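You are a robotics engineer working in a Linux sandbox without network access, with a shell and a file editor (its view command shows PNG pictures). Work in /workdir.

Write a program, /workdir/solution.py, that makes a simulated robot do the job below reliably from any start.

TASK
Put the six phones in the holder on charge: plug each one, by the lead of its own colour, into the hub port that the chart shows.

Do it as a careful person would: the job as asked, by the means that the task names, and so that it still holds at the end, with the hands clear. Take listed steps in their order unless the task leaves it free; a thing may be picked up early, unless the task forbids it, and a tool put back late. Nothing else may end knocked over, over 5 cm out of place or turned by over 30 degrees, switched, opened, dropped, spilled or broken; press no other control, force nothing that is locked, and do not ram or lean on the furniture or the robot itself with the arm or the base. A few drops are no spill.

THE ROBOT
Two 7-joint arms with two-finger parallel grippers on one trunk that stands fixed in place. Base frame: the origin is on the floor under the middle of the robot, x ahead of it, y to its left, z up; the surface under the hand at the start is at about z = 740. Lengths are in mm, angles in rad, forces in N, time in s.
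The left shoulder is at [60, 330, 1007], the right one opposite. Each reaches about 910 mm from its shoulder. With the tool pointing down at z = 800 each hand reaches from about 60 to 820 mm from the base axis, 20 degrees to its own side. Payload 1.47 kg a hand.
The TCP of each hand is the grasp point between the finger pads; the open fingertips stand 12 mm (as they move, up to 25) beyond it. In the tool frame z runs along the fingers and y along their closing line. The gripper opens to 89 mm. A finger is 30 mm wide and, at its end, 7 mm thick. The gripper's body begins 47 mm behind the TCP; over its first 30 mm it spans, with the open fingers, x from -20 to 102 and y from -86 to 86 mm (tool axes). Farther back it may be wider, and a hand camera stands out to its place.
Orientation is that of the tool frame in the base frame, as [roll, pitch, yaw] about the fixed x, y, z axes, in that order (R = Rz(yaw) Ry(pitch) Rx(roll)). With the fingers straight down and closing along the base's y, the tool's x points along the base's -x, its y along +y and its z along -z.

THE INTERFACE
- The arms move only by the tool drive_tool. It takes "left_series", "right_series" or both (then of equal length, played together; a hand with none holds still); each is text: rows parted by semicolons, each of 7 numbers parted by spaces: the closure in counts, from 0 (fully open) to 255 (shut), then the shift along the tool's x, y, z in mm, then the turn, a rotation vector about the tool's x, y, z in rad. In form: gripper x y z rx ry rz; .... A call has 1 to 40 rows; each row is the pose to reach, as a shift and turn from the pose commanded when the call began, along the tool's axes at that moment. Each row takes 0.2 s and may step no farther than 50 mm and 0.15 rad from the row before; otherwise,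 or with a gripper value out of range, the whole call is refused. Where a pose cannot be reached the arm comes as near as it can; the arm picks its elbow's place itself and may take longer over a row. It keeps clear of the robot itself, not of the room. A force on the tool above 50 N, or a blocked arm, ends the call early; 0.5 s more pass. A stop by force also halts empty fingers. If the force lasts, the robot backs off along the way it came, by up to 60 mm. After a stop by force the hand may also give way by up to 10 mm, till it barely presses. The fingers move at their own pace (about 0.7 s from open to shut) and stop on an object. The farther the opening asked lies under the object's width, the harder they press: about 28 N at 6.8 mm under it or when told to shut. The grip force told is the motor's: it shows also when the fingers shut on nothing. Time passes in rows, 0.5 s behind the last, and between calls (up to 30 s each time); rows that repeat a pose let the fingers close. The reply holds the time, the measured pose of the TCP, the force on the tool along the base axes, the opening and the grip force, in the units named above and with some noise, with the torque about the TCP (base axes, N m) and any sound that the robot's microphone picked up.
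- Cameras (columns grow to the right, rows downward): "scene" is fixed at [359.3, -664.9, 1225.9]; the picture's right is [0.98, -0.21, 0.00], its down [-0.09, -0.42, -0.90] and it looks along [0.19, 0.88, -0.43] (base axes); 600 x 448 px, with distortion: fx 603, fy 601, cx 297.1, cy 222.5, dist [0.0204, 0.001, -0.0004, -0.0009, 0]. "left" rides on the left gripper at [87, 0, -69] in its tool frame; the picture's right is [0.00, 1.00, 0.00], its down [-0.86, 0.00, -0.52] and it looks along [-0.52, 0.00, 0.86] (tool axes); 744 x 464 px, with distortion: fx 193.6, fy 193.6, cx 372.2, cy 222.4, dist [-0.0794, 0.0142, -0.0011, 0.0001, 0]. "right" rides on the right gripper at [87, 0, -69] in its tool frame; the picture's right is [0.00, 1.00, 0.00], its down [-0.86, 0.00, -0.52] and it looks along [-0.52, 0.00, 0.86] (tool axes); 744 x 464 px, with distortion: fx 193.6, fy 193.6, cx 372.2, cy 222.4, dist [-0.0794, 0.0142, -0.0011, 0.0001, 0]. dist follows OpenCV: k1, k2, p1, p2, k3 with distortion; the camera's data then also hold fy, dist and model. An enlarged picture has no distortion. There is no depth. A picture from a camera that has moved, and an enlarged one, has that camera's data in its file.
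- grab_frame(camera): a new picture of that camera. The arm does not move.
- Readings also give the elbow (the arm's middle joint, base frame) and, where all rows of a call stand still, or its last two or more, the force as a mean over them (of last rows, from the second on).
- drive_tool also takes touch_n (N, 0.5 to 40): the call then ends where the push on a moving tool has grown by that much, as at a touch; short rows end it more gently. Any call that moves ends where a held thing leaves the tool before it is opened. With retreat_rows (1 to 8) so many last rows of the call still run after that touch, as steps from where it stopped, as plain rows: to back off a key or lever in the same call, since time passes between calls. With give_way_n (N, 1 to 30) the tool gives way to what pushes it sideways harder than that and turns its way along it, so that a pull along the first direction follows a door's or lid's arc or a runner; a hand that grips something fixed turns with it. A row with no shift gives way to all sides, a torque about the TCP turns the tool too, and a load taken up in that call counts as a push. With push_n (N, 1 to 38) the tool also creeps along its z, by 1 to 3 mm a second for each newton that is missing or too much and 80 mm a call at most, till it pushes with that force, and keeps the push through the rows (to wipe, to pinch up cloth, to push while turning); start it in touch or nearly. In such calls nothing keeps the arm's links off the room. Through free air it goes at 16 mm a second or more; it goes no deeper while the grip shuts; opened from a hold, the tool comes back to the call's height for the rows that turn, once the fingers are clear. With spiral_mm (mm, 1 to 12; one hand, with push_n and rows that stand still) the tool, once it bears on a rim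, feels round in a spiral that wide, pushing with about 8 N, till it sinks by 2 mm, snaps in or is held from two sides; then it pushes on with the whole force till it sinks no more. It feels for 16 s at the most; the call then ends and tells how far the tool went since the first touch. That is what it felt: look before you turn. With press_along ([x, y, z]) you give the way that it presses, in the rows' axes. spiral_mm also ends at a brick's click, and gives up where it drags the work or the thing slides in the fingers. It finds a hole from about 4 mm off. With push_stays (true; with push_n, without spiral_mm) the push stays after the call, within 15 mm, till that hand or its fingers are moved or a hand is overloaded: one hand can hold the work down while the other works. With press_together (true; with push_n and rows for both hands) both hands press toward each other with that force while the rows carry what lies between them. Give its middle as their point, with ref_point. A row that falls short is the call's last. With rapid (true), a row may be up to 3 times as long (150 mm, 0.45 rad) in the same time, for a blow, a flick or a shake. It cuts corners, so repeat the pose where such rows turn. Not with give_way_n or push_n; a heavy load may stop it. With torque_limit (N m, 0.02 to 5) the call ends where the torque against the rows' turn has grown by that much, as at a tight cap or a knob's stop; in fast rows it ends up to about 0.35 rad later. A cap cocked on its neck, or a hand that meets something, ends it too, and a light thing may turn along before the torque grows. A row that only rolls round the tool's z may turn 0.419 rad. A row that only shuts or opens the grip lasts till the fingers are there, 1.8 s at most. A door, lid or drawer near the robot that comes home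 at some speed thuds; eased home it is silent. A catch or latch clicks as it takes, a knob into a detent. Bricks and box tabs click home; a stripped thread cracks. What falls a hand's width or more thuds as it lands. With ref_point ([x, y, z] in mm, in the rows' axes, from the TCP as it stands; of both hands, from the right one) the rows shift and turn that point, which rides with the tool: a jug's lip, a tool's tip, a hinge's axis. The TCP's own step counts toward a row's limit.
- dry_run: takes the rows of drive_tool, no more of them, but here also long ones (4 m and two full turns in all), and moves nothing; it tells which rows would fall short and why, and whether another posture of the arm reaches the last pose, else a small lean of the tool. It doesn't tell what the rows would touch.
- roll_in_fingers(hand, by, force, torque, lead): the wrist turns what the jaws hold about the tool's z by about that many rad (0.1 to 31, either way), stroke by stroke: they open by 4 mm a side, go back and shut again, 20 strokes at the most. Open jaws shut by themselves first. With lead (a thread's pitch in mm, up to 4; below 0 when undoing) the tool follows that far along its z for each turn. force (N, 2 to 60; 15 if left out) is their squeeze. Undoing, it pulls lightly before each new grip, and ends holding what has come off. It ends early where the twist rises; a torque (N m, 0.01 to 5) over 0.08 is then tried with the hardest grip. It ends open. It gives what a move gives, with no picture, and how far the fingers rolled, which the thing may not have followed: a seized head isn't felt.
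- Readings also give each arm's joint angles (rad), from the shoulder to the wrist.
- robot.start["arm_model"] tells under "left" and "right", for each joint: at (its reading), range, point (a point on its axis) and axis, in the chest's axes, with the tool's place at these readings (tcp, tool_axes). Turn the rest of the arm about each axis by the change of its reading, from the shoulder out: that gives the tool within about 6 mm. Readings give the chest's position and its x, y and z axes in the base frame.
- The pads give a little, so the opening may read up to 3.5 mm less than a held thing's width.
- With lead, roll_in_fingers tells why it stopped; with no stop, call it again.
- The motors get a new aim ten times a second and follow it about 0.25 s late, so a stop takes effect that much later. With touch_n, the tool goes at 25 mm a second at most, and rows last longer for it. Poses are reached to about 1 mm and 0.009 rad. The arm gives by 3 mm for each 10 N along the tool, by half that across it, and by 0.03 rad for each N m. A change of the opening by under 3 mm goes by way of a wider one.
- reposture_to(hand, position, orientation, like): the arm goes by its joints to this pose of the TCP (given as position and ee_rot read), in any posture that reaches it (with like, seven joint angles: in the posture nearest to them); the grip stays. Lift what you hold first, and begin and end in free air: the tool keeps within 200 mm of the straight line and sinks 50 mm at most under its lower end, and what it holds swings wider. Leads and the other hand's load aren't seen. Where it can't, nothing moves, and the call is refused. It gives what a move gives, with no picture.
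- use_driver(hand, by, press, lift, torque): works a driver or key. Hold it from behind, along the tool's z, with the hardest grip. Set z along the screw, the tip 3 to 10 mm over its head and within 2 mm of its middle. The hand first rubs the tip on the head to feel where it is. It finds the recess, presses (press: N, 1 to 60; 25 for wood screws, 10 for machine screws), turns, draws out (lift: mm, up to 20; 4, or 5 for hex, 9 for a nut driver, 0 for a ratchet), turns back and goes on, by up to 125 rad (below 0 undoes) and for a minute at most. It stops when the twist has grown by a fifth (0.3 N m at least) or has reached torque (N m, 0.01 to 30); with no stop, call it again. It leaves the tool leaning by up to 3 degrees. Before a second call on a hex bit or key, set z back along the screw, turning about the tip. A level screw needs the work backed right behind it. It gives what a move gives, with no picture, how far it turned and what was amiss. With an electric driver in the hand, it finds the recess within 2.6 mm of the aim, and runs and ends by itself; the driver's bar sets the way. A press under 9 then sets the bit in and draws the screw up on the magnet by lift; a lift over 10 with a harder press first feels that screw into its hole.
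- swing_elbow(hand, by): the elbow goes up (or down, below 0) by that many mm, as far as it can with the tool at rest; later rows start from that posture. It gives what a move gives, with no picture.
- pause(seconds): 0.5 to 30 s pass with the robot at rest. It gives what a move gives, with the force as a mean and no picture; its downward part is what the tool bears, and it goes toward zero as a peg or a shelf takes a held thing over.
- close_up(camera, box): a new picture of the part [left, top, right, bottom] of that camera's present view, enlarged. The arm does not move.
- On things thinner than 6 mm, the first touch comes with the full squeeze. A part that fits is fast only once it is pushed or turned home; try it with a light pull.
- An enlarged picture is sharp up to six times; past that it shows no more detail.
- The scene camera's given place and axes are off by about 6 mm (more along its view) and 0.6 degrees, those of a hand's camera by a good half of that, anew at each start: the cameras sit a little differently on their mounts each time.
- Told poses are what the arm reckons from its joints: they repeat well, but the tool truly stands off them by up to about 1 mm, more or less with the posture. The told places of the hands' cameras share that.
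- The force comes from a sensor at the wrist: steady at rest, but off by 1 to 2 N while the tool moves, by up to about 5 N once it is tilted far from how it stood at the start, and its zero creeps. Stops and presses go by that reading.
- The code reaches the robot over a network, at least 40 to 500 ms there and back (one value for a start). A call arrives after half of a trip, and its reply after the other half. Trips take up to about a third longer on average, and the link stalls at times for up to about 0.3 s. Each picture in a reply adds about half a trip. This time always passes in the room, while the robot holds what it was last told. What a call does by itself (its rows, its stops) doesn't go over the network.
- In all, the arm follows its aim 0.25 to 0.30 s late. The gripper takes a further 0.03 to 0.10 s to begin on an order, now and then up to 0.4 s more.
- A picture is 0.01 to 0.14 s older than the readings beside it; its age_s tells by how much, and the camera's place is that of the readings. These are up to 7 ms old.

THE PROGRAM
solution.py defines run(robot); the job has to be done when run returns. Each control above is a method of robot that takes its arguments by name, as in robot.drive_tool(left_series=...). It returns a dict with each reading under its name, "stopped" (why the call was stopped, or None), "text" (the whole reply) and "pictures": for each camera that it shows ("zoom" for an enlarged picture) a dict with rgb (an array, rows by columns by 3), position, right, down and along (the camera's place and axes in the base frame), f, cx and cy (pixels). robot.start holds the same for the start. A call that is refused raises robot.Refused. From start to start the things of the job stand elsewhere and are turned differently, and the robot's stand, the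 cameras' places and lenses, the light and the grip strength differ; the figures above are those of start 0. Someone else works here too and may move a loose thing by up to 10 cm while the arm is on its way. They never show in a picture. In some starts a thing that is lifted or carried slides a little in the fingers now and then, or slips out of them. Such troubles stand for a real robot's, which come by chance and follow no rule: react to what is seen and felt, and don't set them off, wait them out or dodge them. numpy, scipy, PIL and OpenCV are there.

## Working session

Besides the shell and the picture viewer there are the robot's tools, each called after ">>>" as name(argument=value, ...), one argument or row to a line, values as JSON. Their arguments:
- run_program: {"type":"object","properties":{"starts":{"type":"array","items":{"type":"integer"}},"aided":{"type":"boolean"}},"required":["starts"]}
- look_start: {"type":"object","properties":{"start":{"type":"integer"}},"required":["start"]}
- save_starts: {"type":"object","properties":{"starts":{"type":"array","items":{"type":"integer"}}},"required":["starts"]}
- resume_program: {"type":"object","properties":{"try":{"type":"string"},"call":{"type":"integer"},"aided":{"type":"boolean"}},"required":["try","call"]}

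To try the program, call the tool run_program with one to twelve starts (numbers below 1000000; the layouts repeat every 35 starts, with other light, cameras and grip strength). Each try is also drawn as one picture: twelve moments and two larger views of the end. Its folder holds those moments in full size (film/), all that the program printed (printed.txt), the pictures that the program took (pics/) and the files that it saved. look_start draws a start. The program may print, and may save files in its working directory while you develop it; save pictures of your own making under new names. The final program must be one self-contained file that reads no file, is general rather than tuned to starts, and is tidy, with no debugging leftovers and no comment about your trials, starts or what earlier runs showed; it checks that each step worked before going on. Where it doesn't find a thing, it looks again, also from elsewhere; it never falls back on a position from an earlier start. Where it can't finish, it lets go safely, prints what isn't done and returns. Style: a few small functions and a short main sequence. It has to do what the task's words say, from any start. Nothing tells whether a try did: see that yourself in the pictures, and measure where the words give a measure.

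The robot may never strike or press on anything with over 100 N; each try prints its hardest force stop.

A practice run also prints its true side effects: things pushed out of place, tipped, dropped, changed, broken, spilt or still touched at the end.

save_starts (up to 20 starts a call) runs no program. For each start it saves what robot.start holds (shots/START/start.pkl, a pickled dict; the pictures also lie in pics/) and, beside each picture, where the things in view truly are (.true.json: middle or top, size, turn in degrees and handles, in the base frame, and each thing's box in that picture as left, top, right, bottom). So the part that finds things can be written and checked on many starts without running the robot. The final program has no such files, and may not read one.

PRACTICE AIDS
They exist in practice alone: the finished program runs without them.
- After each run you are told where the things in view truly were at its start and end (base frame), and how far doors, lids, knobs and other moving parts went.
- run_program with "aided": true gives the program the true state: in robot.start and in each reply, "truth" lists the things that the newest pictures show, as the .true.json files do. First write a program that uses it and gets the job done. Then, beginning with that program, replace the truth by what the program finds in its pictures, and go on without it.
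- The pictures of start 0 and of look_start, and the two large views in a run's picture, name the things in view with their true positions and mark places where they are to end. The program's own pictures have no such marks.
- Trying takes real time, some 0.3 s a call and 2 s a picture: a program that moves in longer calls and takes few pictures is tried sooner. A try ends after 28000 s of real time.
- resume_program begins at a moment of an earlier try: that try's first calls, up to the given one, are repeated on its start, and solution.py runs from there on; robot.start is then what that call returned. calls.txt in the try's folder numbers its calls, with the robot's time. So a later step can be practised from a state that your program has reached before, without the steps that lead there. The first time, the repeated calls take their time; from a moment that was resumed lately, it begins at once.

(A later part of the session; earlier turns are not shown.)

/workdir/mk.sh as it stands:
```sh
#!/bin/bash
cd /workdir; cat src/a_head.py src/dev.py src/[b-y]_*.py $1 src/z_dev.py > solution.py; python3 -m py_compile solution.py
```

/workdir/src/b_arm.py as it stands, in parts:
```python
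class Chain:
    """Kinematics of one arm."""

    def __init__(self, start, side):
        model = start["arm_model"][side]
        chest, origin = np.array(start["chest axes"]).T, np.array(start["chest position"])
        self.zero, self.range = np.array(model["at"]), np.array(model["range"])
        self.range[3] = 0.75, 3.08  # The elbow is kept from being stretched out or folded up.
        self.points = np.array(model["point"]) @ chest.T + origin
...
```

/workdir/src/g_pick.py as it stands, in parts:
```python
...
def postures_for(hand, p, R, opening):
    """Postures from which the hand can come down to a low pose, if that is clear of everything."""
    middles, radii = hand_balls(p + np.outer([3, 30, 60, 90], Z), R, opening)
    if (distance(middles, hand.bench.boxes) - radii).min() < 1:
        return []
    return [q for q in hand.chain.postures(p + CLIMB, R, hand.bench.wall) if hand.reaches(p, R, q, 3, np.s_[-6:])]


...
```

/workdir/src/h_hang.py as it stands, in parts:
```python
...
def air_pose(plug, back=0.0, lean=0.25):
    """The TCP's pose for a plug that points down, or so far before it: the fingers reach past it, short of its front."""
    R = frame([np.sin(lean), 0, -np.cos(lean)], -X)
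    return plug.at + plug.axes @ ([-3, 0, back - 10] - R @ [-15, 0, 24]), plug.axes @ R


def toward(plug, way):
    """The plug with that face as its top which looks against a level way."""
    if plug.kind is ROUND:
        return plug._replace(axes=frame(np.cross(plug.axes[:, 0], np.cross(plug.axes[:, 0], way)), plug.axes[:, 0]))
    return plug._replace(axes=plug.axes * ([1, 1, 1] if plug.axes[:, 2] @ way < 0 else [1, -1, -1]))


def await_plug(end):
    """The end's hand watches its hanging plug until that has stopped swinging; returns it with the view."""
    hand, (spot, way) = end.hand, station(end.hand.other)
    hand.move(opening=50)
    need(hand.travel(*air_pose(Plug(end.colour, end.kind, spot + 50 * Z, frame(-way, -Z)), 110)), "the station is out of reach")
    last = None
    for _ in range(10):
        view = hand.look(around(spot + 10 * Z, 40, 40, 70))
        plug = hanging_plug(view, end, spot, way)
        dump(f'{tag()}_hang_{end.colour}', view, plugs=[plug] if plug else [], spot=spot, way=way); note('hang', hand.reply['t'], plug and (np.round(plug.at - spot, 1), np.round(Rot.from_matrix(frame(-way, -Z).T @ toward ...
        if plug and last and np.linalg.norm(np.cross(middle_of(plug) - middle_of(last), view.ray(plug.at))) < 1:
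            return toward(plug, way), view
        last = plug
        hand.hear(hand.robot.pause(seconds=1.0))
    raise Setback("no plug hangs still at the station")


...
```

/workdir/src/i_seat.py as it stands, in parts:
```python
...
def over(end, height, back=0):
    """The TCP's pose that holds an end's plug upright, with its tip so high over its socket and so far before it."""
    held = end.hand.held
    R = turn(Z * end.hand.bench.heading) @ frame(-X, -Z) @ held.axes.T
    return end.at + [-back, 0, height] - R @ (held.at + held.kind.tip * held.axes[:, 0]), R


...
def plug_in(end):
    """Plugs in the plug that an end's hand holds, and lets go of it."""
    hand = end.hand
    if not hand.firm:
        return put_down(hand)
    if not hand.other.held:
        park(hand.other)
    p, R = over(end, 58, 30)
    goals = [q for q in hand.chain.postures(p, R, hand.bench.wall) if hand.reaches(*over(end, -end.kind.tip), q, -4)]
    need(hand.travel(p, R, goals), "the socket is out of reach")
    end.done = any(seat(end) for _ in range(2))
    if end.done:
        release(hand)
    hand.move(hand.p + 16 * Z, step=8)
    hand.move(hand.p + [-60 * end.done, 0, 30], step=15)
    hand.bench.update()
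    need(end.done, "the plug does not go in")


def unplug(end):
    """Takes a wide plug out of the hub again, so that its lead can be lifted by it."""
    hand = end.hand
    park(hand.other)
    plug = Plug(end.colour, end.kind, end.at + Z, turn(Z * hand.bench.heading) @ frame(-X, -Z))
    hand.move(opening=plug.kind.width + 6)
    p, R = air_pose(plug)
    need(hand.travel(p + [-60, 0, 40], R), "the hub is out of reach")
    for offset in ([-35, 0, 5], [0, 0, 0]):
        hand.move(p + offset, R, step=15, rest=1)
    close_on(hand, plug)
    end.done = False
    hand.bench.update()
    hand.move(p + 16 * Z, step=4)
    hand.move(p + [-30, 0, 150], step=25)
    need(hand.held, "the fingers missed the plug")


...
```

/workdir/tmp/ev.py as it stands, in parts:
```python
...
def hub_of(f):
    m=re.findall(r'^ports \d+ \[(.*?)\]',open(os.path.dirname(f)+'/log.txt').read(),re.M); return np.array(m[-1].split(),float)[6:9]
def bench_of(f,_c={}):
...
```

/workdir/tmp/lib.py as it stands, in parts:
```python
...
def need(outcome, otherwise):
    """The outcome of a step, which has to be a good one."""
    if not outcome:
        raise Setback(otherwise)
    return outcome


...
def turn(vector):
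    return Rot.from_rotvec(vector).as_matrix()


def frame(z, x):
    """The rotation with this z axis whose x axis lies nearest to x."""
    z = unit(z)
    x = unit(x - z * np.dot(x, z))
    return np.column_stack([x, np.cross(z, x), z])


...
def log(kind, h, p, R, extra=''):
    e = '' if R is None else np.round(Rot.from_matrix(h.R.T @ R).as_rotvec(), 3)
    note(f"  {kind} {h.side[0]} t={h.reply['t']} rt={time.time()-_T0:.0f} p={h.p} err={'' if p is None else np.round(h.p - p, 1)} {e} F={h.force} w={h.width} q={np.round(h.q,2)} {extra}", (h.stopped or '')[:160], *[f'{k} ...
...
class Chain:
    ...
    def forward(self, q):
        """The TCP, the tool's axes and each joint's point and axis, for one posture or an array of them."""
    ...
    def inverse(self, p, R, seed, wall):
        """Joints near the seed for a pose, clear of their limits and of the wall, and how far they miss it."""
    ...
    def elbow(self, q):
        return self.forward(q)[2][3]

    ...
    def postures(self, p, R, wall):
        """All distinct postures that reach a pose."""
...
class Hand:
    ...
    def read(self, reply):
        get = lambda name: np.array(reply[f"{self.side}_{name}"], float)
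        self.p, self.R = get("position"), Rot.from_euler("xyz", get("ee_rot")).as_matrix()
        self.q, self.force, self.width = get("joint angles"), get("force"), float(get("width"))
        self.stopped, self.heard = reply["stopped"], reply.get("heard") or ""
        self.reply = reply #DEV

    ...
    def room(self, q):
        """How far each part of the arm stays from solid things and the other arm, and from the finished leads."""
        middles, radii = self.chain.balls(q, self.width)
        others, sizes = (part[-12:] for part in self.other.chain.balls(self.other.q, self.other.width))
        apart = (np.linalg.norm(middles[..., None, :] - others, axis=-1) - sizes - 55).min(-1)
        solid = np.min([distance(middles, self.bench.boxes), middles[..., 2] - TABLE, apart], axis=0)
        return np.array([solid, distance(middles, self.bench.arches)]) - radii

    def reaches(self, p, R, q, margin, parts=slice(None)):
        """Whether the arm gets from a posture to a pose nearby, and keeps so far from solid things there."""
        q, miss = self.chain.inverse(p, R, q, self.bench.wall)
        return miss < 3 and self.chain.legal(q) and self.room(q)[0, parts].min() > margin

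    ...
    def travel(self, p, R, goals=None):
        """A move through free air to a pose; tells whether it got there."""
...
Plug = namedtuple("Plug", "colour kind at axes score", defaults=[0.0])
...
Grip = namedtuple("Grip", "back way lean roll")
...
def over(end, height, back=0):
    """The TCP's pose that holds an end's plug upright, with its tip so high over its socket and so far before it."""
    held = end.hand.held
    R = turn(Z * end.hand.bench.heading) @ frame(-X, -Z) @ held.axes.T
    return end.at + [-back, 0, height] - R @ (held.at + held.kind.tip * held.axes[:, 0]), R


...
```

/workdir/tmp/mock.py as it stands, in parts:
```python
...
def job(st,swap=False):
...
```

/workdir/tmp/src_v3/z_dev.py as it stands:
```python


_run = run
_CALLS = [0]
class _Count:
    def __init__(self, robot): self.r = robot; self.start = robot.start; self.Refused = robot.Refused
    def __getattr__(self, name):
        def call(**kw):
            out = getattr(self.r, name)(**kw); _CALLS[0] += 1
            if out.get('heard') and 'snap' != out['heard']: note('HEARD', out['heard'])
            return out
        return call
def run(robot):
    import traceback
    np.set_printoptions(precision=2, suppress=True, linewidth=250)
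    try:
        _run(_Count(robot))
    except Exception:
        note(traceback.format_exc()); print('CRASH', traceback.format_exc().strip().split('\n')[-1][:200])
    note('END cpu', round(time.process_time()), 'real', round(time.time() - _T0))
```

```bash
cd /workdir && export PYTHONPATH=$PYTHONPATH:/workdir:/workdir/tmp && cat > tmp/g3.py <<'E'
import mock, warnings
from mock import *
warnings.simplefilter('ignore')
pi=lib.plug_in; n=[0]
def plug_in(end):
    h=end.hand; o=h.other
    try: pi(end)
    except Setback:
        if not n[0]:
            print('holder',o.q,o.p,o.chain.elbow(o.q),o.chain.forward(o.q)[2][5]); print('taker',h.q)
            p,R=over(end,58,30)
            for q in h.chain.postures(p,R,h.bench.wall):
                r=h.room(q)[0]; q2,m=h.chain.inverse(*over(end,-9),q,h.bench.wall); r2=h.room(q2)[0]
                print('  ',q,r.min().round(),r.argmin(),r2.min().round(),r2.argmin(),h.chain.elbow(q).round())
        n[0]+=1; raise
lib.plug_in=plug_in
job(int(sys.argv[1]))
E
(python3 tmp/g3.py 3 > tmp/m1.txt & python3 tmp/g3.py 14 > tmp/m2.txt; wait); cut -c1-150 tmp/m1.txt tmp/m2.txt
```

```text
holder [-0.27 -0.27  0.55  2.1  -0.28  0.73 -2.43] [ 573.  206. 1110.] [  34.03  294.56 1301.36] [ 372.71  206.2  1272.98]
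taker [ 1.28  1.02 -0.06  1.64  1.17 -1.05 -0.43]
   [ 1.11  0.5  -0.08  2.09 -1.89  1.05  2.61] 25.0 3 3.0 6 [ 147. -165. 1239.]
   [ 1.15  0.94  0.02  1.77  1.3  -1.19 -0.43] 25.0 2 -10.0 21 [ 168.  -85. 1138.]
   [ 1.74  1.11 -0.69  1.79  1.71 -0.71 -0.38] 25.0 3 -8.0 21 [  47.  -48. 1101.]
   [ 0.34  0.65  0.77  2.12 -2.11  1.41  2.47] 25.0 3 3.0 4 [ 243. -226. 1218.]
   [ 2.19  1.48 -1.33  2.22 -0.   -0.03  1.64] 25.0 3 3.0 6 [ -67.  -61. 1021.]
   [ 1.94  1.37 -1.04  1.69  2.32 -0.44 -0.78] 25.0 2 -10.0 21 [  -4.  -41. 1040.]
   [ 1.76  0.69 -0.83  2.07 -1.68  0.68  2.69] 25.0 3 3.0 5 [  58. -113. 1211.]
   [ 2.02  1.66 -1.54  1.67 -2.47 -0.41 -2.11] 25.0 2 3.0 6 [-20. -45. 980.]
3 [543.  30.] calls 299
    red FAILED gap 67  taut 568 ['NOTRAVEL right [503.46  81.   865.47] [ 0.25', 'SETBACK the socket is out of reach']
holder [-0.1  -0.63  0.71  2.26 -0.09  0.93 -2.26] [ 423.  -96. 1110.] [ -77.01 -281.08 1266.63] [ 227.64 -106.75 1278.57]
taker [ 2.26  1.   -0.71  2.35  1.5  -0.74  0.11]
   [ 1.32  0.14 -0.01  2.65 -1.72  1.25  2.78] 25.0 2 3.0 4 [  83.  241. 1290.]
   [ 1.45  0.7   0.01  2.45  1.45 -1.33  0.01] 25.0 3 -5.0 21 [  88.  102. 1196.]
   [-0.56 -1.38  2.    2.28  2.76 -0.35 -0.94] 25.0 3 -9.0 20 [-162.  135. 1040.]
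   [-0.29 -1.42  1.9   2.79  0.23  0.06  1.61] 25.0 2 3.0 4 [-206.  200. 1034.]
   [ 0.43  0.22  0.89  2.66 -1.78  1.4   2.76] 25.0 2 3.0 4 [ 129.  253. 1286.]
   [ 2.18  0.22 -0.87  2.65 -1.67  1.1   2.8 ] 25.0 2 3.0 4 [  38.  229. 1286.]
   [ 2.15  0.87 -0.63  2.45  1.69 -0.85  0.02] 25.0 3 -7.0 21 [ -52.  103. 1163.]
   [ 2.66  1.63 -1.47  2.32 -2.43 -0.39 -2.13] 25.0 3 3.0 4 [-174.  148.  985.]
   [ 2.72  0.84 -1.43  2.65 -1.38  0.48  2.77] 25.0 2 3.0 4 [-123.  191. 1196.]
   [-0.36  1.91  1.21  2.78  2.84  2.45  1.56] 9.0 25 3.0 7 [330. 380. 892.]
14 [393.  80.] calls 293
    purple FAILED gap 89  taut 568 ['NOTRAVEL left [353.46  29.   865.47] [ 0.25 ', 'SETBACK the socket is out of reach']
    red gap 85  taut 282 ['SHORT left 0']
```

```bash
cd /workdir && export PYTHONPATH=$PYTHONPATH:/workdir:/workdir/tmp && python3 - <<'E'
p='src/h_hang.py'; s=open(p).read()
s=s.replace('''def toward(plug, way):''','''def seated(end):
    """An end's plug as it sits in its socket."""
    return Plug(end.colour, end.kind, end.at + Z, turn(Z * end.hand.bench.heading) @ frame(-X, -Z))


def bring(end, p, R):
    """Takes an end's hand to a pose, in a posture from which it gets to the socket; tells whether it got there."""
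    hand = end.hand
    goals = [q for q in hand.chain.postures(p, R, hand.bench.wall) if hand.reaches(*air_pose(seated(end)), q, -4)]
    return hand.travel(p, R, goals)


def toward(plug, way):''')
s=s.replace("need(hand.travel(*air_pose(Plug(end.colour, end.kind, spot + 50 * Z, frame(-way, -Z)), 110)),","need(bring(end, *air_pose(Plug(end.colour, end.kind, spot + 50 * Z, frame(-way, -Z)), 110)),")
open(p,'w').write(s)
p='src/i_seat.py'; s=open(p).read()
old=s[s.index("    p, R = over(end, 58, 30)\n"):s.index("    end.done = any(")]
s=s.replace(old,'''    need(bring(end, *over(end, 58, 30)), "the socket is out of reach")
''')
s=s.replace("    plug = Plug(end.colour, end.kind, end.at + Z, turn(Z * hand.bench.heading) @ frame(-X, -Z))\n","    plug = seated(end)\n")
s=s.replace("R = turn(Z * end.hand.bench.heading) @ frame(-X, -Z) @ held.axes.T","R = seated(end).axes @ held.axes.T")
open(p,'w').write(s)
E
(python3 tmp/mock.py 3 14 9 > tmp/m1.txt &  python3 tmp/mock.py 26 0 27 > tmp/m2.txt; wait); cat tmp/m1.txt tmp/m2.txt | cut -c1-200
cat > sm.py <<'E'
"""summary of a run: python3 sm.py 018 [start ...] [-v]"""
import sys,glob,re
run=sys.argv[1]; v='-v' in sys.argv; want=[a for a in sys.argv[2:] if a!='-v']
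for d in sorted(glob.glob(f'/workdir/runs/{run}_start*'),key=lambda d:int(d.split('start')[1].split('_')[0])):
    st=d.split('start')[1]
    if want and st not in want: continue
    try: L=open(d+'/log.txt').read()
    except OSError: print(st,'no log'); continue
    parts=L.split('===== '); out=[]
    flags=lambda p:[k+(f'x{p.count(k)}' if p.count(k)>1 else '') for k in ('NOROUTE','NOTRAVEL','AGAIN','Traceback','HIDDEN','passed its limit','Grip(back=27','Grip(back=50','way=-1') if k in p]+re.findall(r'^HEARD (.*)',p,re.M)+re.findall(r'^SETBACK (.*)',p,re.M)
    if flags(parts[0]): out.append('survey:'+','.join(flags(parts[0])))
    for p in parts[1:]:
        m=re.match(r"(\w+) (\w+) (\d+) ([\d.]+) call (\d+)",p)
        f=flags(p); fa=lambda r:re.findall(r,p,re.M); seats=fa(r'^SEAT.* the (\w+) (-?[\d.]+) (\w*) '); ns=p.count('\nsearch'); nh=p.count('\nhang')
        if v or f or ns>2 or nh>4 or any(s[2]!='snap' for s in seats):
            bits=[f'srch{ns}']*(ns>0)+[f'hang{nh}']*(nh>0)+fa(r'^close \w+ (\w+ \[.*?\] yaw=\S+ dip=\S+ roll=\S+ s=\S+)')+['t='+x for x in fa(r'^touch (\S+)')]+['near '+x for x in fa(r'^near (\S+ \[.*?\] \S+)')]+['w='+x for x in fa(r'^width (\S+)')]+['held '+x for x in fa(r'^held (\S+ moved \[.*?\] \S+)')]+['sock '+x for x in fa(r'^socket (\[.*?\] \S+)')]+[' '.join(s) for s in seats]
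            out.append(re.sub(' +',' ',f"{m[1]} {m[2]}@{m[5]} "+' '.join(bits)+' | '*bool(f)+'; '.join(f)))
    print(f'## {st}: snaps', len(re.findall(r'^  press \d+ .*snap',L,re.M)), 'refusals', L.count('REFUSED'), *re.findall(r'^END.*',L,re.M), *re.findall(r"^Not done: the (\w+) lead's plug for the (\w+)",L,re.M)); [print('   ',o[:260]) for o in out]
E
```

```text
3 [543.  30.] calls 266
    green FAILED gap 179  taut 0 ['NOTRAVEL right [377.17 150.42 903.47] [ 0.24', 'SETBACK the station is out of reach']
    purple FAILED gap 269  taut 0 ['NOTRAVEL left [377.17 -90.42 903.47] [ 0.24 ', 'SETBACK the station is out of reach']
    red FAILED gap 213  taut 0 ['NOTRAVEL right [377.17 150.42 903.47] [ 0.24', 'SETBACK the station is out of reach']
14 [393.  80.] calls 260
    green FAILED gap 225  taut 0 ['NOTRAVEL right [227.17 200.42 903.47] [ 0.24', 'SETBACK the station is out of reach']
    purple FAILED gap 189  taut 0 ['NOTRAVEL left [227.17 -40.42 903.47] [ 0.24 ', 'SETBACK the station is out of reach']
    red FAILED gap 229  taut 0 ['NOTRAVEL right [227.17 200.42 903.47] [ 0.24', 'SETBACK the station is out of reach']
9 [493.  80.] calls 253
    green FAILED gap 172  taut 0 ['NOTRAVEL right [327.17 200.42 903.47] [ 0.24', 'SETBACK the station is out of reach']
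    purple FAILED gap 279  taut 0 ['NOTRAVEL left [327.17 -40.42 903.47] [ 0.24 ', 'SETBACK the station is out of reach']
    red FAILED gap 333  taut 0 ['NOTRAVEL right [327.17 200.42 903.47] [ 0.24', 'SETBACK the station is out of reach']
26 [493. 130.] calls 252
    green FAILED gap 160  taut 0 ['NOTRAVEL right [327.17 250.42 903.47] [ 0.24', 'SETBACK the station is out of reach']
    purple FAILED gap 281  taut 0 ['NOTRAVEL left [327.17   9.58 903.47] [ 0.24 ', 'SETBACK the station is out of reach']
    red FAILED gap 318  taut 0 ['NOTRAVEL right [327.17 250.42 903.47] [ 0.24', 'SETBACK the station is out of reach']
0 [543. 130.] calls 251
    green FAILED gap 158  taut 0 ['NOTRAVEL right [377.17 250.42 903.47] [ 0.24', 'SETBACK the station is out of reach']
    purple FAILED gap 280  taut 0 ['NOTRAVEL left [377.17   9.58 903.47] [ 0.24 ', 'SETBACK the station is out of reach']
    red FAILED gap 248  taut 0 ['NOTRAVEL right [377.17 250.42 903.47] [ 0.24', 'SETBACK the station is out of reach', 'grip Grip(back=50, way=1, lean=0.25, roll=0)']
27 [543.  80.] calls 218
    green FAILED gap 167  taut 0 ['NOTRAVEL right [377.17 200.42 903.47] [ 0.24', 'SETBACK the station is out of reach']
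    purple FAILED gap 278  taut 0 ['SETBACK the plug lies out of reach']
    red FAILED gap 333  taut 0 ['NOTRAVEL right [377.17 200.42 903.47] [ 0.24', 'SETBACK the station is out of reach']
```

```bash
cd /workdir && export PYTHONPATH=$PYTHONPATH:/workdir:/workdir/tmp && sed -i 's/if hand.reaches(\*air_pose(seated(end)), q, -4)\]/if hand.reaches(*air_pose(seated(end)), q, 10, ARM)]/' src/h_hang.py && sed -i 's/hand.reaches(p, R, q, 3, np.s_\[-6:\])/hand.reaches(p, R, q, 3, ARM)/' src/g_pick.py && sed -i 's/^class Chain:/ARM = np.s_[-6:]  # Of the balls that cover an arm, those behind its hand.\n\n\nclass Chain:/' src/b_arm.py && (python3 tmp/mock.py 3 14 9 > tmp/m1.txt &  python3 tmp/mock.py 26 0 27 > tmp/m2.txt; wait); cat tmp/m1.txt tmp/m2.txt | cut -c1-200
```

```text
3 [543.  30.] calls 296
14 [393.  80.] calls 294
    white gap 81  taut 335 []
    red gap 85  taut 282 ['SHORT left 0']
9 [493.  80.] calls 281
26 [493. 130.] calls 283
0 [543. 130.] calls 324
    red gap 71  taut 371 ['SETBACK no plug is to be seen', 'grip Grip(back=50, way=1, lean=0.25, roll=0)']
27 [543.  80.] calls 234
    purple FAILED gap 278  taut 0 ['SETBACK the plug lies out of reach']
```

```bash
cd /workdir && ./mk.sh
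```

```text
(no output)
```

>>> run_program(
  starts=[3,14,9,0,1,26],
  aided=true,
)

```text
start 3: the program ran to its end; ended at 1404 s after 786 calls; force stops 0; side effects: none; picture: runs/018_start3/film.png
truly, at the start (base frame, mm): red charging lead middle [395.0, 296.0, 741.0]; red wide plug middle [503.0, 350.0, 744.0], turned -72.0 degrees; red small plug middle [513.0, 315.0, 744.0], turned -72.0 degrees; blue charging lead middle [515.0, 269.0, 742.0]; blue wide plug middle [637.0, 283.0, 744.0], turned -103.0 degrees; blue small plug middle [632.0, 247.0, 745.0], turned -103.0 degrees; green charging lead middle [438.0, 157.0, 742.0]; green wide plug middle [546.0, 210.0, 744.0], turned -73.0 degrees; green small plug middle [557.0, 175.0, 744.0], turned -73.0 degrees; yellow charging lead middle [560.0, -117.0, 742.0]; yellow wide plug middle [629.0, -26.0, 744.0], turned -92.0 degrees; yellow small plug middle [628.0, -62.0, 744.0], turned -92.0 degrees; white charging lead middle [481.0, -218.0, 742.0]; white wide plug middle [597.0, -189.0, 744.0], turned -85.0 degrees; white small plug middle [604.0, -225.0, 745.0], turned -85.0 degrees; purple charging lead middle [609.0, -246.0, 742.0]
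truly, at the end (base frame, mm): red charging lead middle [627.0, 230.0, 771.0]; red wide plug middle [519.0, 209.0, 744.0], turned 68.0 degrees; red small plug middle [618.0, 336.0, 751.0], turned -70.0 degrees; blue charging lead middle [618.0, 179.0, 772.0]; blue wide plug middle [544.0, 115.0, 788.0], turned 90.0 degrees; blue small plug middle [598.0, 346.0, 745.0], turned -22.0 degrees; green charging lead middle [644.0, -20.0, 897.0]; green wide plug middle [544.0, 13.0, 788.0], turned 89.0 degrees; green small plug middle [705.0, 67.0, 888.0], turned 87.0 degrees; yellow charging lead middle [639.0, 65.0, 845.0]; yellow wide plug middle [544.0, 47.0, 788.0], turned 90.0 degrees; yellow small plug middle [705.0, -6.0, 888.0], turned 93.0 degrees; white charging lead middle [637.0, -92.0, 889.0]; white wide plug middle [544.0, -55.0, 788.0], turned 91.0 degrees; white small plug middle [705.0, -81.0, 869.0], turned 93.0 degrees; purple charging lead middle [562.0, 333.0, 745.0]

start 14: the program ran to its end; ended at 901 s after 551 calls; force stops 0; side effects: none; picture: runs/018_start14/film.png
truly, at the start (base frame, mm): red charging lead middle [419.0, 342.0, 742.0]; red wide plug middle [527.0, 376.0, 744.0], turned -84.0 degrees; red small plug middle [545.0, 341.0, 744.0], turned -84.0 degrees; blue charging lead middle [309.0, 379.0, 743.0]; blue wide plug middle [429.0, 382.0, 744.0], turned -97.0 degrees; blue small plug middle [427.0, 342.0, 745.0], turned -100.0 degrees; green charging lead middle [404.0, 230.0, 743.0]; green wide plug middle [474.0, 182.0, 744.0], turned -78.0 degrees; green small plug middle [481.0, 147.0, 744.0], turned -78.0 degrees; yellow charging lead middle [415.0, -53.0, 743.0]; yellow wide plug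 middle [477.0, 49.0, 744.0], turned -71.0 degrees; yellow small plug middle [488.0, 15.0, 744.0], turned -71.0 degrees; white charging lead middle [287.0, -187.0, 742.0]; white wide plug middle [396.0, -136.0, 744.0], turned -73.0 degrees; white small plug middle [410.0, -169.0, 745.0], turned -73.0 degrees; purple charging lead middle [439.0, -191.0, 742.0]
truly, at the end (base frame, mm): red charging lead middle [502.0, 152.0, 911.0]; red wide plug middle [394.0, 131.0, 788.0], turned 90.0 degrees; red small plug middle [554.0, 265.0, 888.0], turned 89.0 degrees; blue charging lead middle [490.0, 118.0, 896.0]; blue wide plug middle [394.0, 165.0, 788.0], turned 90.0 degrees; blue small plug middle [555.0, 191.0, 869.0], turned 93.0 degrees; green charging lead middle [327.0, 209.0, 767.0]; green wide plug middle [394.0, 65.0, 789.0], turned -90.0 degrees; green small plug middle [331.0, 398.0, 744.0], turned 135.0 degrees; yellow charging lead middle [497.0, 97.0, 838.0]; yellow wide plug middle [394.0, 97.0, 788.0], turned 91.0 degrees; yellow small plug middle [554.0, 44.0, 888.0], turned 90.0 degrees; white charging lead middle [448.0, -8.0, 905.0]; white wide plug middle [394.0, -5.0, 788.0], turned 90.0 degrees; white small plug middle [555.0, -30.0, 869.0], turned -39.0 degrees; purple charging lead middle [483.0, -47.0, 866.0]

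start 9: the program ran to its end; ended at 631 s after 402 calls; force stops 0; side effects: none; picture: runs/018_start9/film.png
truly, at the start (base frame, mm): red charging lead middle [435.0, 443.0, 741.0]; red wide plug middle [550.0, 410.0, 745.0], turned -115.0 degrees; red small plug middle [535.0, 377.0, 744.0], turned -115.0 degrees; blue charging lead middle [433.0, 316.0, 742.0]; blue wide plug middle [553.0, 320.0, 744.0], turned -97.0 degrees; blue small plug middle [552.0, 284.0, 745.0], turned -97.0 degrees; green charging lead middle [424.0, 250.0, 742.0]; green wide plug middle [544.0, 246.0, 744.0], turned -101.0 degrees; green small plug middle [537.0, 211.0, 744.0], turned -101.0 degrees; yellow charging lead middle [330.0, -69.0, 740.0]; yellow wide plug middle [449.0, -58.0, 744.0], turned -93.0 degrees; yellow small plug middle [447.0, -94.0, 744.0], turned -93.0 degrees; white charging lead middle [460.0, -118.0, 742.0]; white wide plug middle [575.0, -76.0, 744.0], turned -94.0 degrees; white small plug middle [576.0, -112.0, 745.0], turned -94.0 degrees; purple charging lead middle [499.0, -211.0, 742.0]
truly, at the end (base frame, mm): red charging lead middle [592.0, 156.0, 922.0]; red wide plug middle [494.0, 131.0, 788.0], turned 90.0 degrees; red small plug middle [655.0, 265.0, 888.0], turned 90.0 degrees; blue charging lead middle [593.0, 120.0, 897.0]; blue wide plug middle [494.0, 165.0, 788.0], turned 90.0 degrees; blue small plug middle [655.0, 191.0, 868.0], turned 91.0 degrees; green charging lead middle [598.0, 102.0, 873.0]; green wide plug middle [494.0, 63.0, 788.0], turned 90.0 degrees; green small plug middle [654.0, 117.0, 888.0], turned 91.0 degrees; yellow charging lead middle [598.0, 61.0, 858.0]; yellow wide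 plug middle [494.0, 97.0, 788.0], turned 90.0 degrees; yellow small plug middle [654.0, 43.0, 888.0], turned 91.0 degrees; white charging lead middle [599.0, -10.0, 866.0]; white wide plug middle [494.0, -5.0, 788.0], turned 90.0 degrees; white small plug middle [655.0, -31.0, 869.0], turned 93.0 degrees; purple charging lead middle [583.0, -46.0, 865.0]

start 0: the program ran to its end; ended at 817 s after 562 calls; force stops 0; side effects: none; picture: runs/018_start0/film.png
truly, at the start (base frame, mm): red charging lead middle [612.0, 402.0, 743.0]; red wide plug middle [728.0, 427.0, 744.0], turned -86.0 degrees; red small plug middle [730.0, 391.0, 744.0], turned -86.0 degrees; blue charging lead middle [477.0, 390.0, 742.0]; blue wide plug middle [598.0, 386.0, 744.0], turned -101.0 degrees; blue small plug middle [594.0, 350.0, 745.0], turned -101.0 degrees; green charging lead middle [501.0, 265.0, 742.0]; green wide plug middle [615.0, 301.0, 744.0], turned -81.0 degrees; green small plug middle [621.0, 266.0, 744.0], turned -81.0 degrees; yellow charging lead middle [564.0, -6.0, 742.0]; yellow wide plug middle [643.0, 87.0, 744.0], turned -68.0 degrees; yellow small plug middle [656.0, 54.0, 744.0], turned -68.0 degrees; white charging lead middle [507.0, -99.0, 742.0]; white wide plug middle [627.0, -98.0, 744.0], turned -98.0 degrees; white small plug middle [625.0, -134.0, 745.0], turned -98.0 degrees; purple charging lead middle [579.0, -159.0, 742.0]
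truly, at the end (base frame, mm): red charging lead middle [638.0, 256.0, 847.0]; red wide plug middle [544.0, 181.0, 788.0], turned -91.0 degrees; red small plug middle [704.0, 315.0, 888.0], turned -91.0 degrees; blue charging lead middle [677.0, 222.0, 840.0]; blue wide plug middle [544.0, 215.0, 788.0], turned 90.0 degrees; blue small plug middle [705.0, 241.0, 869.0], turned -48.0 degrees; green charging lead middle [637.0, 84.0, 912.0]; green wide plug middle [544.0, 113.0, 788.0], turned 89.0 degrees; green small plug middle [705.0, 167.0, 888.0], turned 89.0 degrees; yellow charging lead middle [646.0, 134.0, 862.0]; yellow wide plug middle [544.0, 147.0, 788.0], turned 91.0 degrees; yellow small plug middle [704.0, 93.0, 888.0], turned 91.0 degrees; white charging lead middle [548.0, -60.0, 779.0]; white wide plug middle [544.0, 45.0, 788.0], turned 90.0 degrees; white small plug middle [645.0, -131.0, 745.0], turned -155.0 degrees; purple charging lead middle [637.0, 10.0, 868.0]

start 1: the program ran to its end; ended at 854 s after 506 calls; force stops 0; side effects: none; picture: runs/018_start1/film.png
truly, at the start (base frame, mm): red charging lead middle [527.0, 315.0, 743.0]; red wide plug middle [632.0, 368.0, 744.0], turned -76.0 degrees; red small plug middle [647.0, 334.0, 744.0], turned -73.0 degrees; blue charging lead middle [474.0, 293.0, 744.0]; blue wide plug middle [598.0, 276.0, 745.0], turned -104.0 degrees; blue small plug middle [583.0, 246.0, 745.0], turned -99.0 degrees; green charging lead middle [426.0, 204.0, 742.0]; green wide plug middle [546.0, 204.0, 744.0], turned -99.0 degrees; green small plug middle [540.0, 168.0, 744.0], turned -99.0 degrees; yellow charging lead middle [526.0, -114.0, 742.0]; yellow wide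 plug middle [632.0, -56.0, 744.0], turned -82.0 degrees; yellow small plug middle [637.0, -92.0, 744.0], turned -82.0 degrees; white charging lead middle [526.0, -236.0, 742.0]; white wide plug middle [641.0, -203.0, 744.0], turned -82.0 degrees; white small plug middle [649.0, -238.0, 745.0], turned -82.0 degrees; purple charging lead middle [644.0, -218.0, 744.0]
truly, at the end (base frame, mm): red charging lead middle [639.0, 107.0, 924.0]; red wide plug middle [544.0, 81.0, 788.0], turned 90.0 degrees; red small plug middle [704.0, 215.0, 888.0], turned 90.0 degrees; blue charging lead middle [639.0, 65.0, 893.0]; blue wide plug middle [544.0, 115.0, 788.0], turned 89.0 degrees; blue small plug middle [705.0, 141.0, 869.0], turned 88.0 degrees; green charging lead middle [660.0, -15.0, 873.0]; green wide plug middle [544.0, 14.0, 788.0], turned 90.0 degrees; green small plug middle [704.0, 67.0, 888.0], turned 90.0 degrees; yellow charging lead middle [636.0, 7.0, 858.0]; yellow wide plug middle [544.0, 47.0, 788.0], turned 90.0 degrees; yellow small plug middle [704.0, -6.0, 888.0], turned 91.0 degrees; white charging lead middle [598.0, -182.0, 745.0]; white wide plug middle [576.0, -309.0, 748.0], turned -146.0 degrees; white small plug middle [490.0, -124.0, 745.0], turned 122.0 degrees; purple charging lead middle [646.0, -106.0, 799.0]

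start 26: the program ran to its end; ended at 748 s after 526 calls; force stops 0; side effects: none; picture: runs/018_start26/film.png
truly, at the start (base frame, mm): red charging lead middle [473.0, 481.0, 741.0]; red wide plug middle [590.0, 452.0, 744.0], turned -112.0 degrees; red small plug middle [576.0, 419.0, 744.0], turned -112.0 degrees; blue charging lead middle [362.0, 387.0, 742.0]; blue wide plug middle [482.0, 376.0, 744.0], turned -104.0 degrees; blue small plug middle [477.0, 340.0, 745.0], turned -104.0 degrees; green charging lead middle [449.0, 266.0, 742.0]; green wide plug middle [569.0, 276.0, 744.0], turned -94.0 degrees; green small plug middle [566.0, 240.0, 744.0], turned -94.0 degrees; yellow charging lead middle [508.0, 1.0, 743.0]; yellow wide plug middle [601.0, 73.0, 744.0], turned -96.0 degrees; yellow small plug middle [597.0, 37.0, 744.0], turned -96.0 degrees; white charging lead middle [412.0, -78.0, 742.0]; white wide plug middle [529.0, -71.0, 744.0], turned -94.0 degrees; white small plug middle [534.0, -106.0, 745.0], turned -98.0 degrees; purple charging lead middle [413.0, -108.0, 744.0]
truly, at the end (base frame, mm): red charging lead middle [447.0, 296.0, 797.0]; red wide plug middle [494.0, 181.0, 788.0], turned 90.0 degrees; red small plug middle [544.0, 429.0, 744.0], turned 116.0 degrees; blue charging lead middle [609.0, 321.0, 828.0]; blue wide plug middle [475.0, 273.0, 748.0], turned -60.0 degrees; blue small plug middle [655.0, 241.0, 869.0], turned 90.0 degrees; green charging lead middle [650.0, 276.0, 800.0]; green wide plug middle [552.0, 324.0, 753.0], turned 164.0 degrees; green small plug middle [609.0, 347.0, 748.0], turned 170.0 degrees; yellow charging lead middle [592.0, 139.0, 838.0]; yellow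 wide plug middle [494.0, 147.0, 788.0], turned 90.0 degrees; yellow small plug middle [654.0, 93.0, 888.0], turned 91.0 degrees; white charging lead middle [601.0, 33.0, 845.0]; white wide plug middle [494.0, 45.0, 788.0], turned 90.0 degrees; white small plug middle [655.0, 19.0, 868.0], turned 91.0 degrees; purple charging lead middle [588.0, 3.0, 859.0]
```

```bash
cd /workdir && python3 sm.py 018
```

```text
## 0: snaps 11 refusals 13 END cpu 60 real 2307 ('white', 'phone')
    white plug_in@213 held 0.33 moved [-1. 0. -1.2] 0.01 held 0.36 moved [-5.1 -0. 0.5] -0.02 sock [ 0.8 -0.8 0. ] 0.5 sock [ 7. -0.4 0. ] 0.3 | HIDDENx2; the plug does not go in
    white plug_in@226 held 0.28 moved [-1.2 0. -1.5] 0.01 held 0.32 moved [-1. 0. -0.9] 0.0 sock [ 1. -1.2 0. ] 0.4 sock [7. 0.6 0. ] 0.34 | HIDDENx2; the plug does not go in
    white plug_in@238 held 0.35 moved [-1.5 0. -1.1] -0.0 held 0.36 moved [-5.1 0. 0.6] -0.02 sock [ 0.6 -0.6 0. ] 0.52 sock [7. 0.6 0. ] 0.31 | HIDDENx2; the plug does not go in
    white plug_in@250 held 0.26 moved [-1.2 0. -1.3] 0.01 held 0.34 moved [-0.9 0. -0.8] 0.0 sock [ 1. -1. 0.] 0.47 sock [ 1. -0.6 0. ] 0.57 | HIDDENx2; the plug does not go in
    blue hand_over@281 | thud; a plug slipped out of the fingers
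    blue hand_over@296 hang5 near 0.25 [-0.29 -0.1 0.1 ] 0.78 w=16.0
    purple plug_in@388 held 0.52 moved [ 2.3 -0. 1.1] 0.04 held 0.54 moved [ 0.8 -0. 1.1] 0.01 sock [-0.4 -0.8 0. ] 0.9 sock [ 0. -0.2 0. ] 0.59 hub 14.2 | AGAIN; HIDDEN; pop; the plug does not go in
    purple plug_in@410 held 0.56 moved [-0. -0. 0.1] 0.0 held 0.57 moved [-0.2 0. -0.3] 0.0 sock [0.6 0.2 0. ] 0.6 sock [-0.4 -0.2 0. ] 0.81 hub 15.7 snap | HIDDEN
    red fetch@445 srch1 | the plug lies out of reach
    red fetch@452 srch1 | the plug lies out of reach
    red fetch@456 srch2 wide [735.7 424. 743.3] yaw=23 dip=1 roll=0 s=0.86 t=0.9 w=16.3 | the small plug cannot be had
## 1: snaps 9 refusals 8 END cpu 75 real 2272 ('white', 'hub') ('white', 'phone') ('purple', 'hub') ('purple', 'phone')
    yellow plug_in@65 held 0.67 moved [0.1 0. 0.1] -0.0 held 0.68 moved [-0.3 -0. -0.2] -0.0 sock [ 1.4 -1.4 0. ] 0.69 sock [ 1.4 -2. 0. ] 0.78 hub 9.9 snap | HIDDEN
    white hand_over@181 hang2 | thud; a plug slipped out of the fingers
    white fetch@196 srch1 round [ 504. -111.3 745.1] yaw=84 dip=-1 roll=-1 s=0.14 | the plug does not lie where it seemed to
    white fetch@209 srch4 | the plug lies out of reach
    white fetch@219 srch5 wide [ 565.2 -115.4 747.7] yaw=-150 dip=2 roll=0 s=0.77 t=-2.8 w=16.0 | way=-1; the small plug cannot be had
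    purple plug_in@353 held 0.17 moved [-1. 0. -1.2] 0.01 sock [-0.2 0. 0. ] 1.0 phone 58.2 | a plug slipped out of the fingers
    purple fetch@373 srch1 | thud; the plug lies out of reach
    purple fetch@378 w=16.0 | pop
    purple hand_over@390 hang5 near 0.25 [ 0.09 -0.54 0.51] 0.81 w=13.2 | NOROUTEx3; NOTRAVEL; there is no room
    purple plug_in@422 | NOTRAVELx2; the socket is out of reach
## 3: snaps 8 refusals 12 END cpu 99 real 4213 ('blue', 'phone') ('purple', 'hub') ('purple', 'phone') ('red', 'hub') ('red', 'phone')
    yellow hand_over@49 hang5 near 0.25 [ 0.14 0.08 -0.7 ] 0.65 w=16.0
    white fetch@168 srch1 round [ 614.8 -224.3 746.3] yaw=5 dip=-1 roll=1 s=0.77 t=3.8 w=0.0 | the fingers missed the plug
    white fetch@185 srch2 round [ 615.4 -223.9 745.9] yaw=7 dip=-2 roll=1 s=0.79 t=3.6 w=6.1 | Grip(back=27
    white hand_over@202 | thud; a plug slipped out of the fingers
    blue plug_in@316 held 0.06 moved [0.7 0. 0.4] 0.0 held 0.42 moved [ 6.6 -0. 2. ] -0.01 sock [-0.6 -0.4 0. ] 0.86 sock [-0.4 0.4 0. ] 0.85 phone 70.4 phone 74.7 | AGAINx2; the plug does not go in
    blue plug_in@351 held 0.07 moved [-0.8 -0. -0.5] -0.0 held 0.36 moved [6.2 0. 1.5] -0.01 sock [ 0. -0.2 0. ] 0.82 sock [ 0.6 -0.2 0. ] 0.8 phone 78.4 phone 78.4 | AGAINx2; the plug does not go in
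    blue plug_in@381 held 0.38 moved [ 2.2 -0. 2.8] -0.02 held 0.38 moved [ 1.9 -0. 2.5] -0.02 sock [-0.4 0.4 0. ] 0.79 sock [0.2 0.2 0. ] 0.79 phone 78.2 phone 77.7 | AGAINx2; the plug does not go in
    blue plug_in@411 held 0.33 moved [ 0.9 -0. 1.2] -0.01 held 0.38 moved [-0.6 -0. -0.7] 0.0 sock [ 0. -0.2 0. ] 0.79 sock [-0.2 -0.4 0. ] 0.92 phone 78.2 phone 78.3 | AGAINx2; the plug does not go in
    purple fetch@449 srch1 flat [ 732.2 -253. 744. ] yaw=-11 dip=0 roll=1 s=0.83 t=1.5 w=0.0 | NOROUTEx2; the fingers missed the plug
    purple fetch@462 srch5 | the plug lies out of reach
    purple fetch@474 srch5 flat [ 734.9 -246.3 745.2] yaw=-8 dip=1 roll=-0 s=0.81 t=0.2 w=2.5 | Grip(back=27
    purple hand_over@497 hang6 near 0.25 [ 0.11 -0.02 0.2 ] 0.66 w=16.0
    purple fetch@551 srch1 | the plug lies on its edge
    purple fetch@558 w=16.0 | pop
    purple hand_over@572 hang2 near 0.25 [-0.11 -0.35 0.34] 0.71 w=15.2 | the fingers missed the plug
    red fetch@599 srch1 flat [526.3 320.8 745.1] yaw=18 dip=-0 roll=-1 s=0.66 t=6.3 w=0.0 | the fingers missed the plug
    red fetch@618 srch5 flat [527.7 318.6 744.3] yaw=20 dip=1 roll=-0 s=0.67 t=0.8 w=6.1 | Grip(back=27
    red hand_over@643 hang16 | no plug hangs still at the station
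    red hand_over@698 hang9 | the hanging plug is out of reach
    red hand_over@732 hang10 | NOROUTEx2; no plug hangs still at the station
## 9: snaps 12 refusals 4 END cpu 45 real 1623
## 14: snaps 12 refusals 5 END cpu 63 real 2563
    yellow plug_in@77 held 0.47 moved [-1.4 -0. -1.3] 0.0 held 0.47 moved [-2. -0. -1.7] 0.0 sock [ 0.6 -0.4 0. ] 0.99 sock [-0.2 0. 0. ] 0.99 phone 1.0 phone 9.2 snap
    green fetch@102 srch1 flat [495.9 150.5 743.7] yaw=13 dip=0 roll=1 s=0.18 | the plug does not lie where it seemed to
    green fetch@114 srch1 flat [496.2 150.4 743.8] yaw=13 dip=0 roll=-0 s=0.80 t=4.9 w=5.5 | Grip(back=27; a plug slipped out of the fingers
    green fetch@132 srch2 wide [487.9 185.6 745. ] yaw=13 dip=1 roll=-0 s=0.84 t=0.6 w=16.0 | the small plug cannot be had
    green hand_over@187 hang5 near 0.25 [ 0.18 -0.13 -0.56] 0.63 w=15.5
    white fetch@249 srch1 round [ 421. -165. 746.] yaw=16 dip=-1 roll=-0 s=0.80 t=0.9 w=10.0 | pop
    white plug_in@297 held 0.18 moved [-1.7 -0. -1.2] -0.0 held 0.35 moved [-6.5 -0. -1. ] -0.0 sock [1. 0. 0.] 0.99 sock [-0.6 0.2 0. ] 0.99 phone 2.9 phone 16.9 | a plug slipped out of the fingers
    white fetch@325 srch1 round [418.4 -99.9 743. ] yaw=-72 dip=8 roll=0 s=0.44 t=1.4 w=10.0 | thud
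    white plug_in@339 held 0.26 moved [ 0.8 -0. -0. ] 0.03 sock [0.4 0.2 0. ] 1.0 phone 10.3 | AGAIN
## 26: snaps 9 refusals 44 END cpu 53 real 2010 ('green', 'hub') ('green', 'phone') ('red', 'phone')
    green hand_over@108 | NOTRAVEL; the station is out of reach
    green hand_over@129 hang3 near 0.25 [-0.01 0.3 0.22] 0.22 | the two views of the plug do not agree
    green hand_over@145 hang2 near 0.25 [-0.05 0.23 0.11] 0.29 | the two views of the plug do not agree
    green hand_over@157 hang10 | NOTRAVEL; thud; no plug hangs still at the station
    white fetch@190 srch1 round [ 545.7 -108.5 745.9] yaw=-8 dip=-1 roll=-0 s=0.76 t=0.7 w=9.9 | NOTRAVEL
    blue fetch@248 srch3 round [487.3 336.8 746.1] yaw=-14 dip=-1 roll=-0 s=0.80 t=0.7 w=9.9
    purple fetch@314 srch1 flat [ 523.5 -192.9 744.6] yaw=-27 dip=1 roll=0 s=0.81 t=0.2 w=12.7 | pop
    red plug_in@417 held 0.45 moved [-0.3 -0. -0.6] 0.01 held 0.57 moved [-0.8 -0. -1. ] 0.01 sock [-1. -0.2 0. ] 0.71 sock [-0.8 -0.2 0. ] 0.7 | HIDDENx2; the plug does not go in
    red plug_in@433 held 0.5 moved [0.3 0. 0.2] -0.0 held 0.58 moved [ 0.2 0. -0.1] 0.0 sock [-0.8 0. 0. ] 0.7 sock [-0.8 0. 0. ] 0.7 | HIDDENx2; the plug does not go in
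    red plug_in@445 held 0.55 moved [0.1 0. 0.2] -0.0 held 0.56 moved [-0.3 0. -0.5] 0.0 sock [-0.8 0. 0. ] 0.7 sock [-1. 0. 0.] 0.7 | HIDDENx2; the plug does not go in
    red plug_in@457 held 0.54 moved [0.4 0. 0.4] -0.0 held 0.54 moved [-0. 0. -0.2] 0.0 sock [-1. -0.2 0. ] 0.7 sock [-0.8 -0.2 0. ] 0.7 | HIDDENx2; the plug does not go in
```

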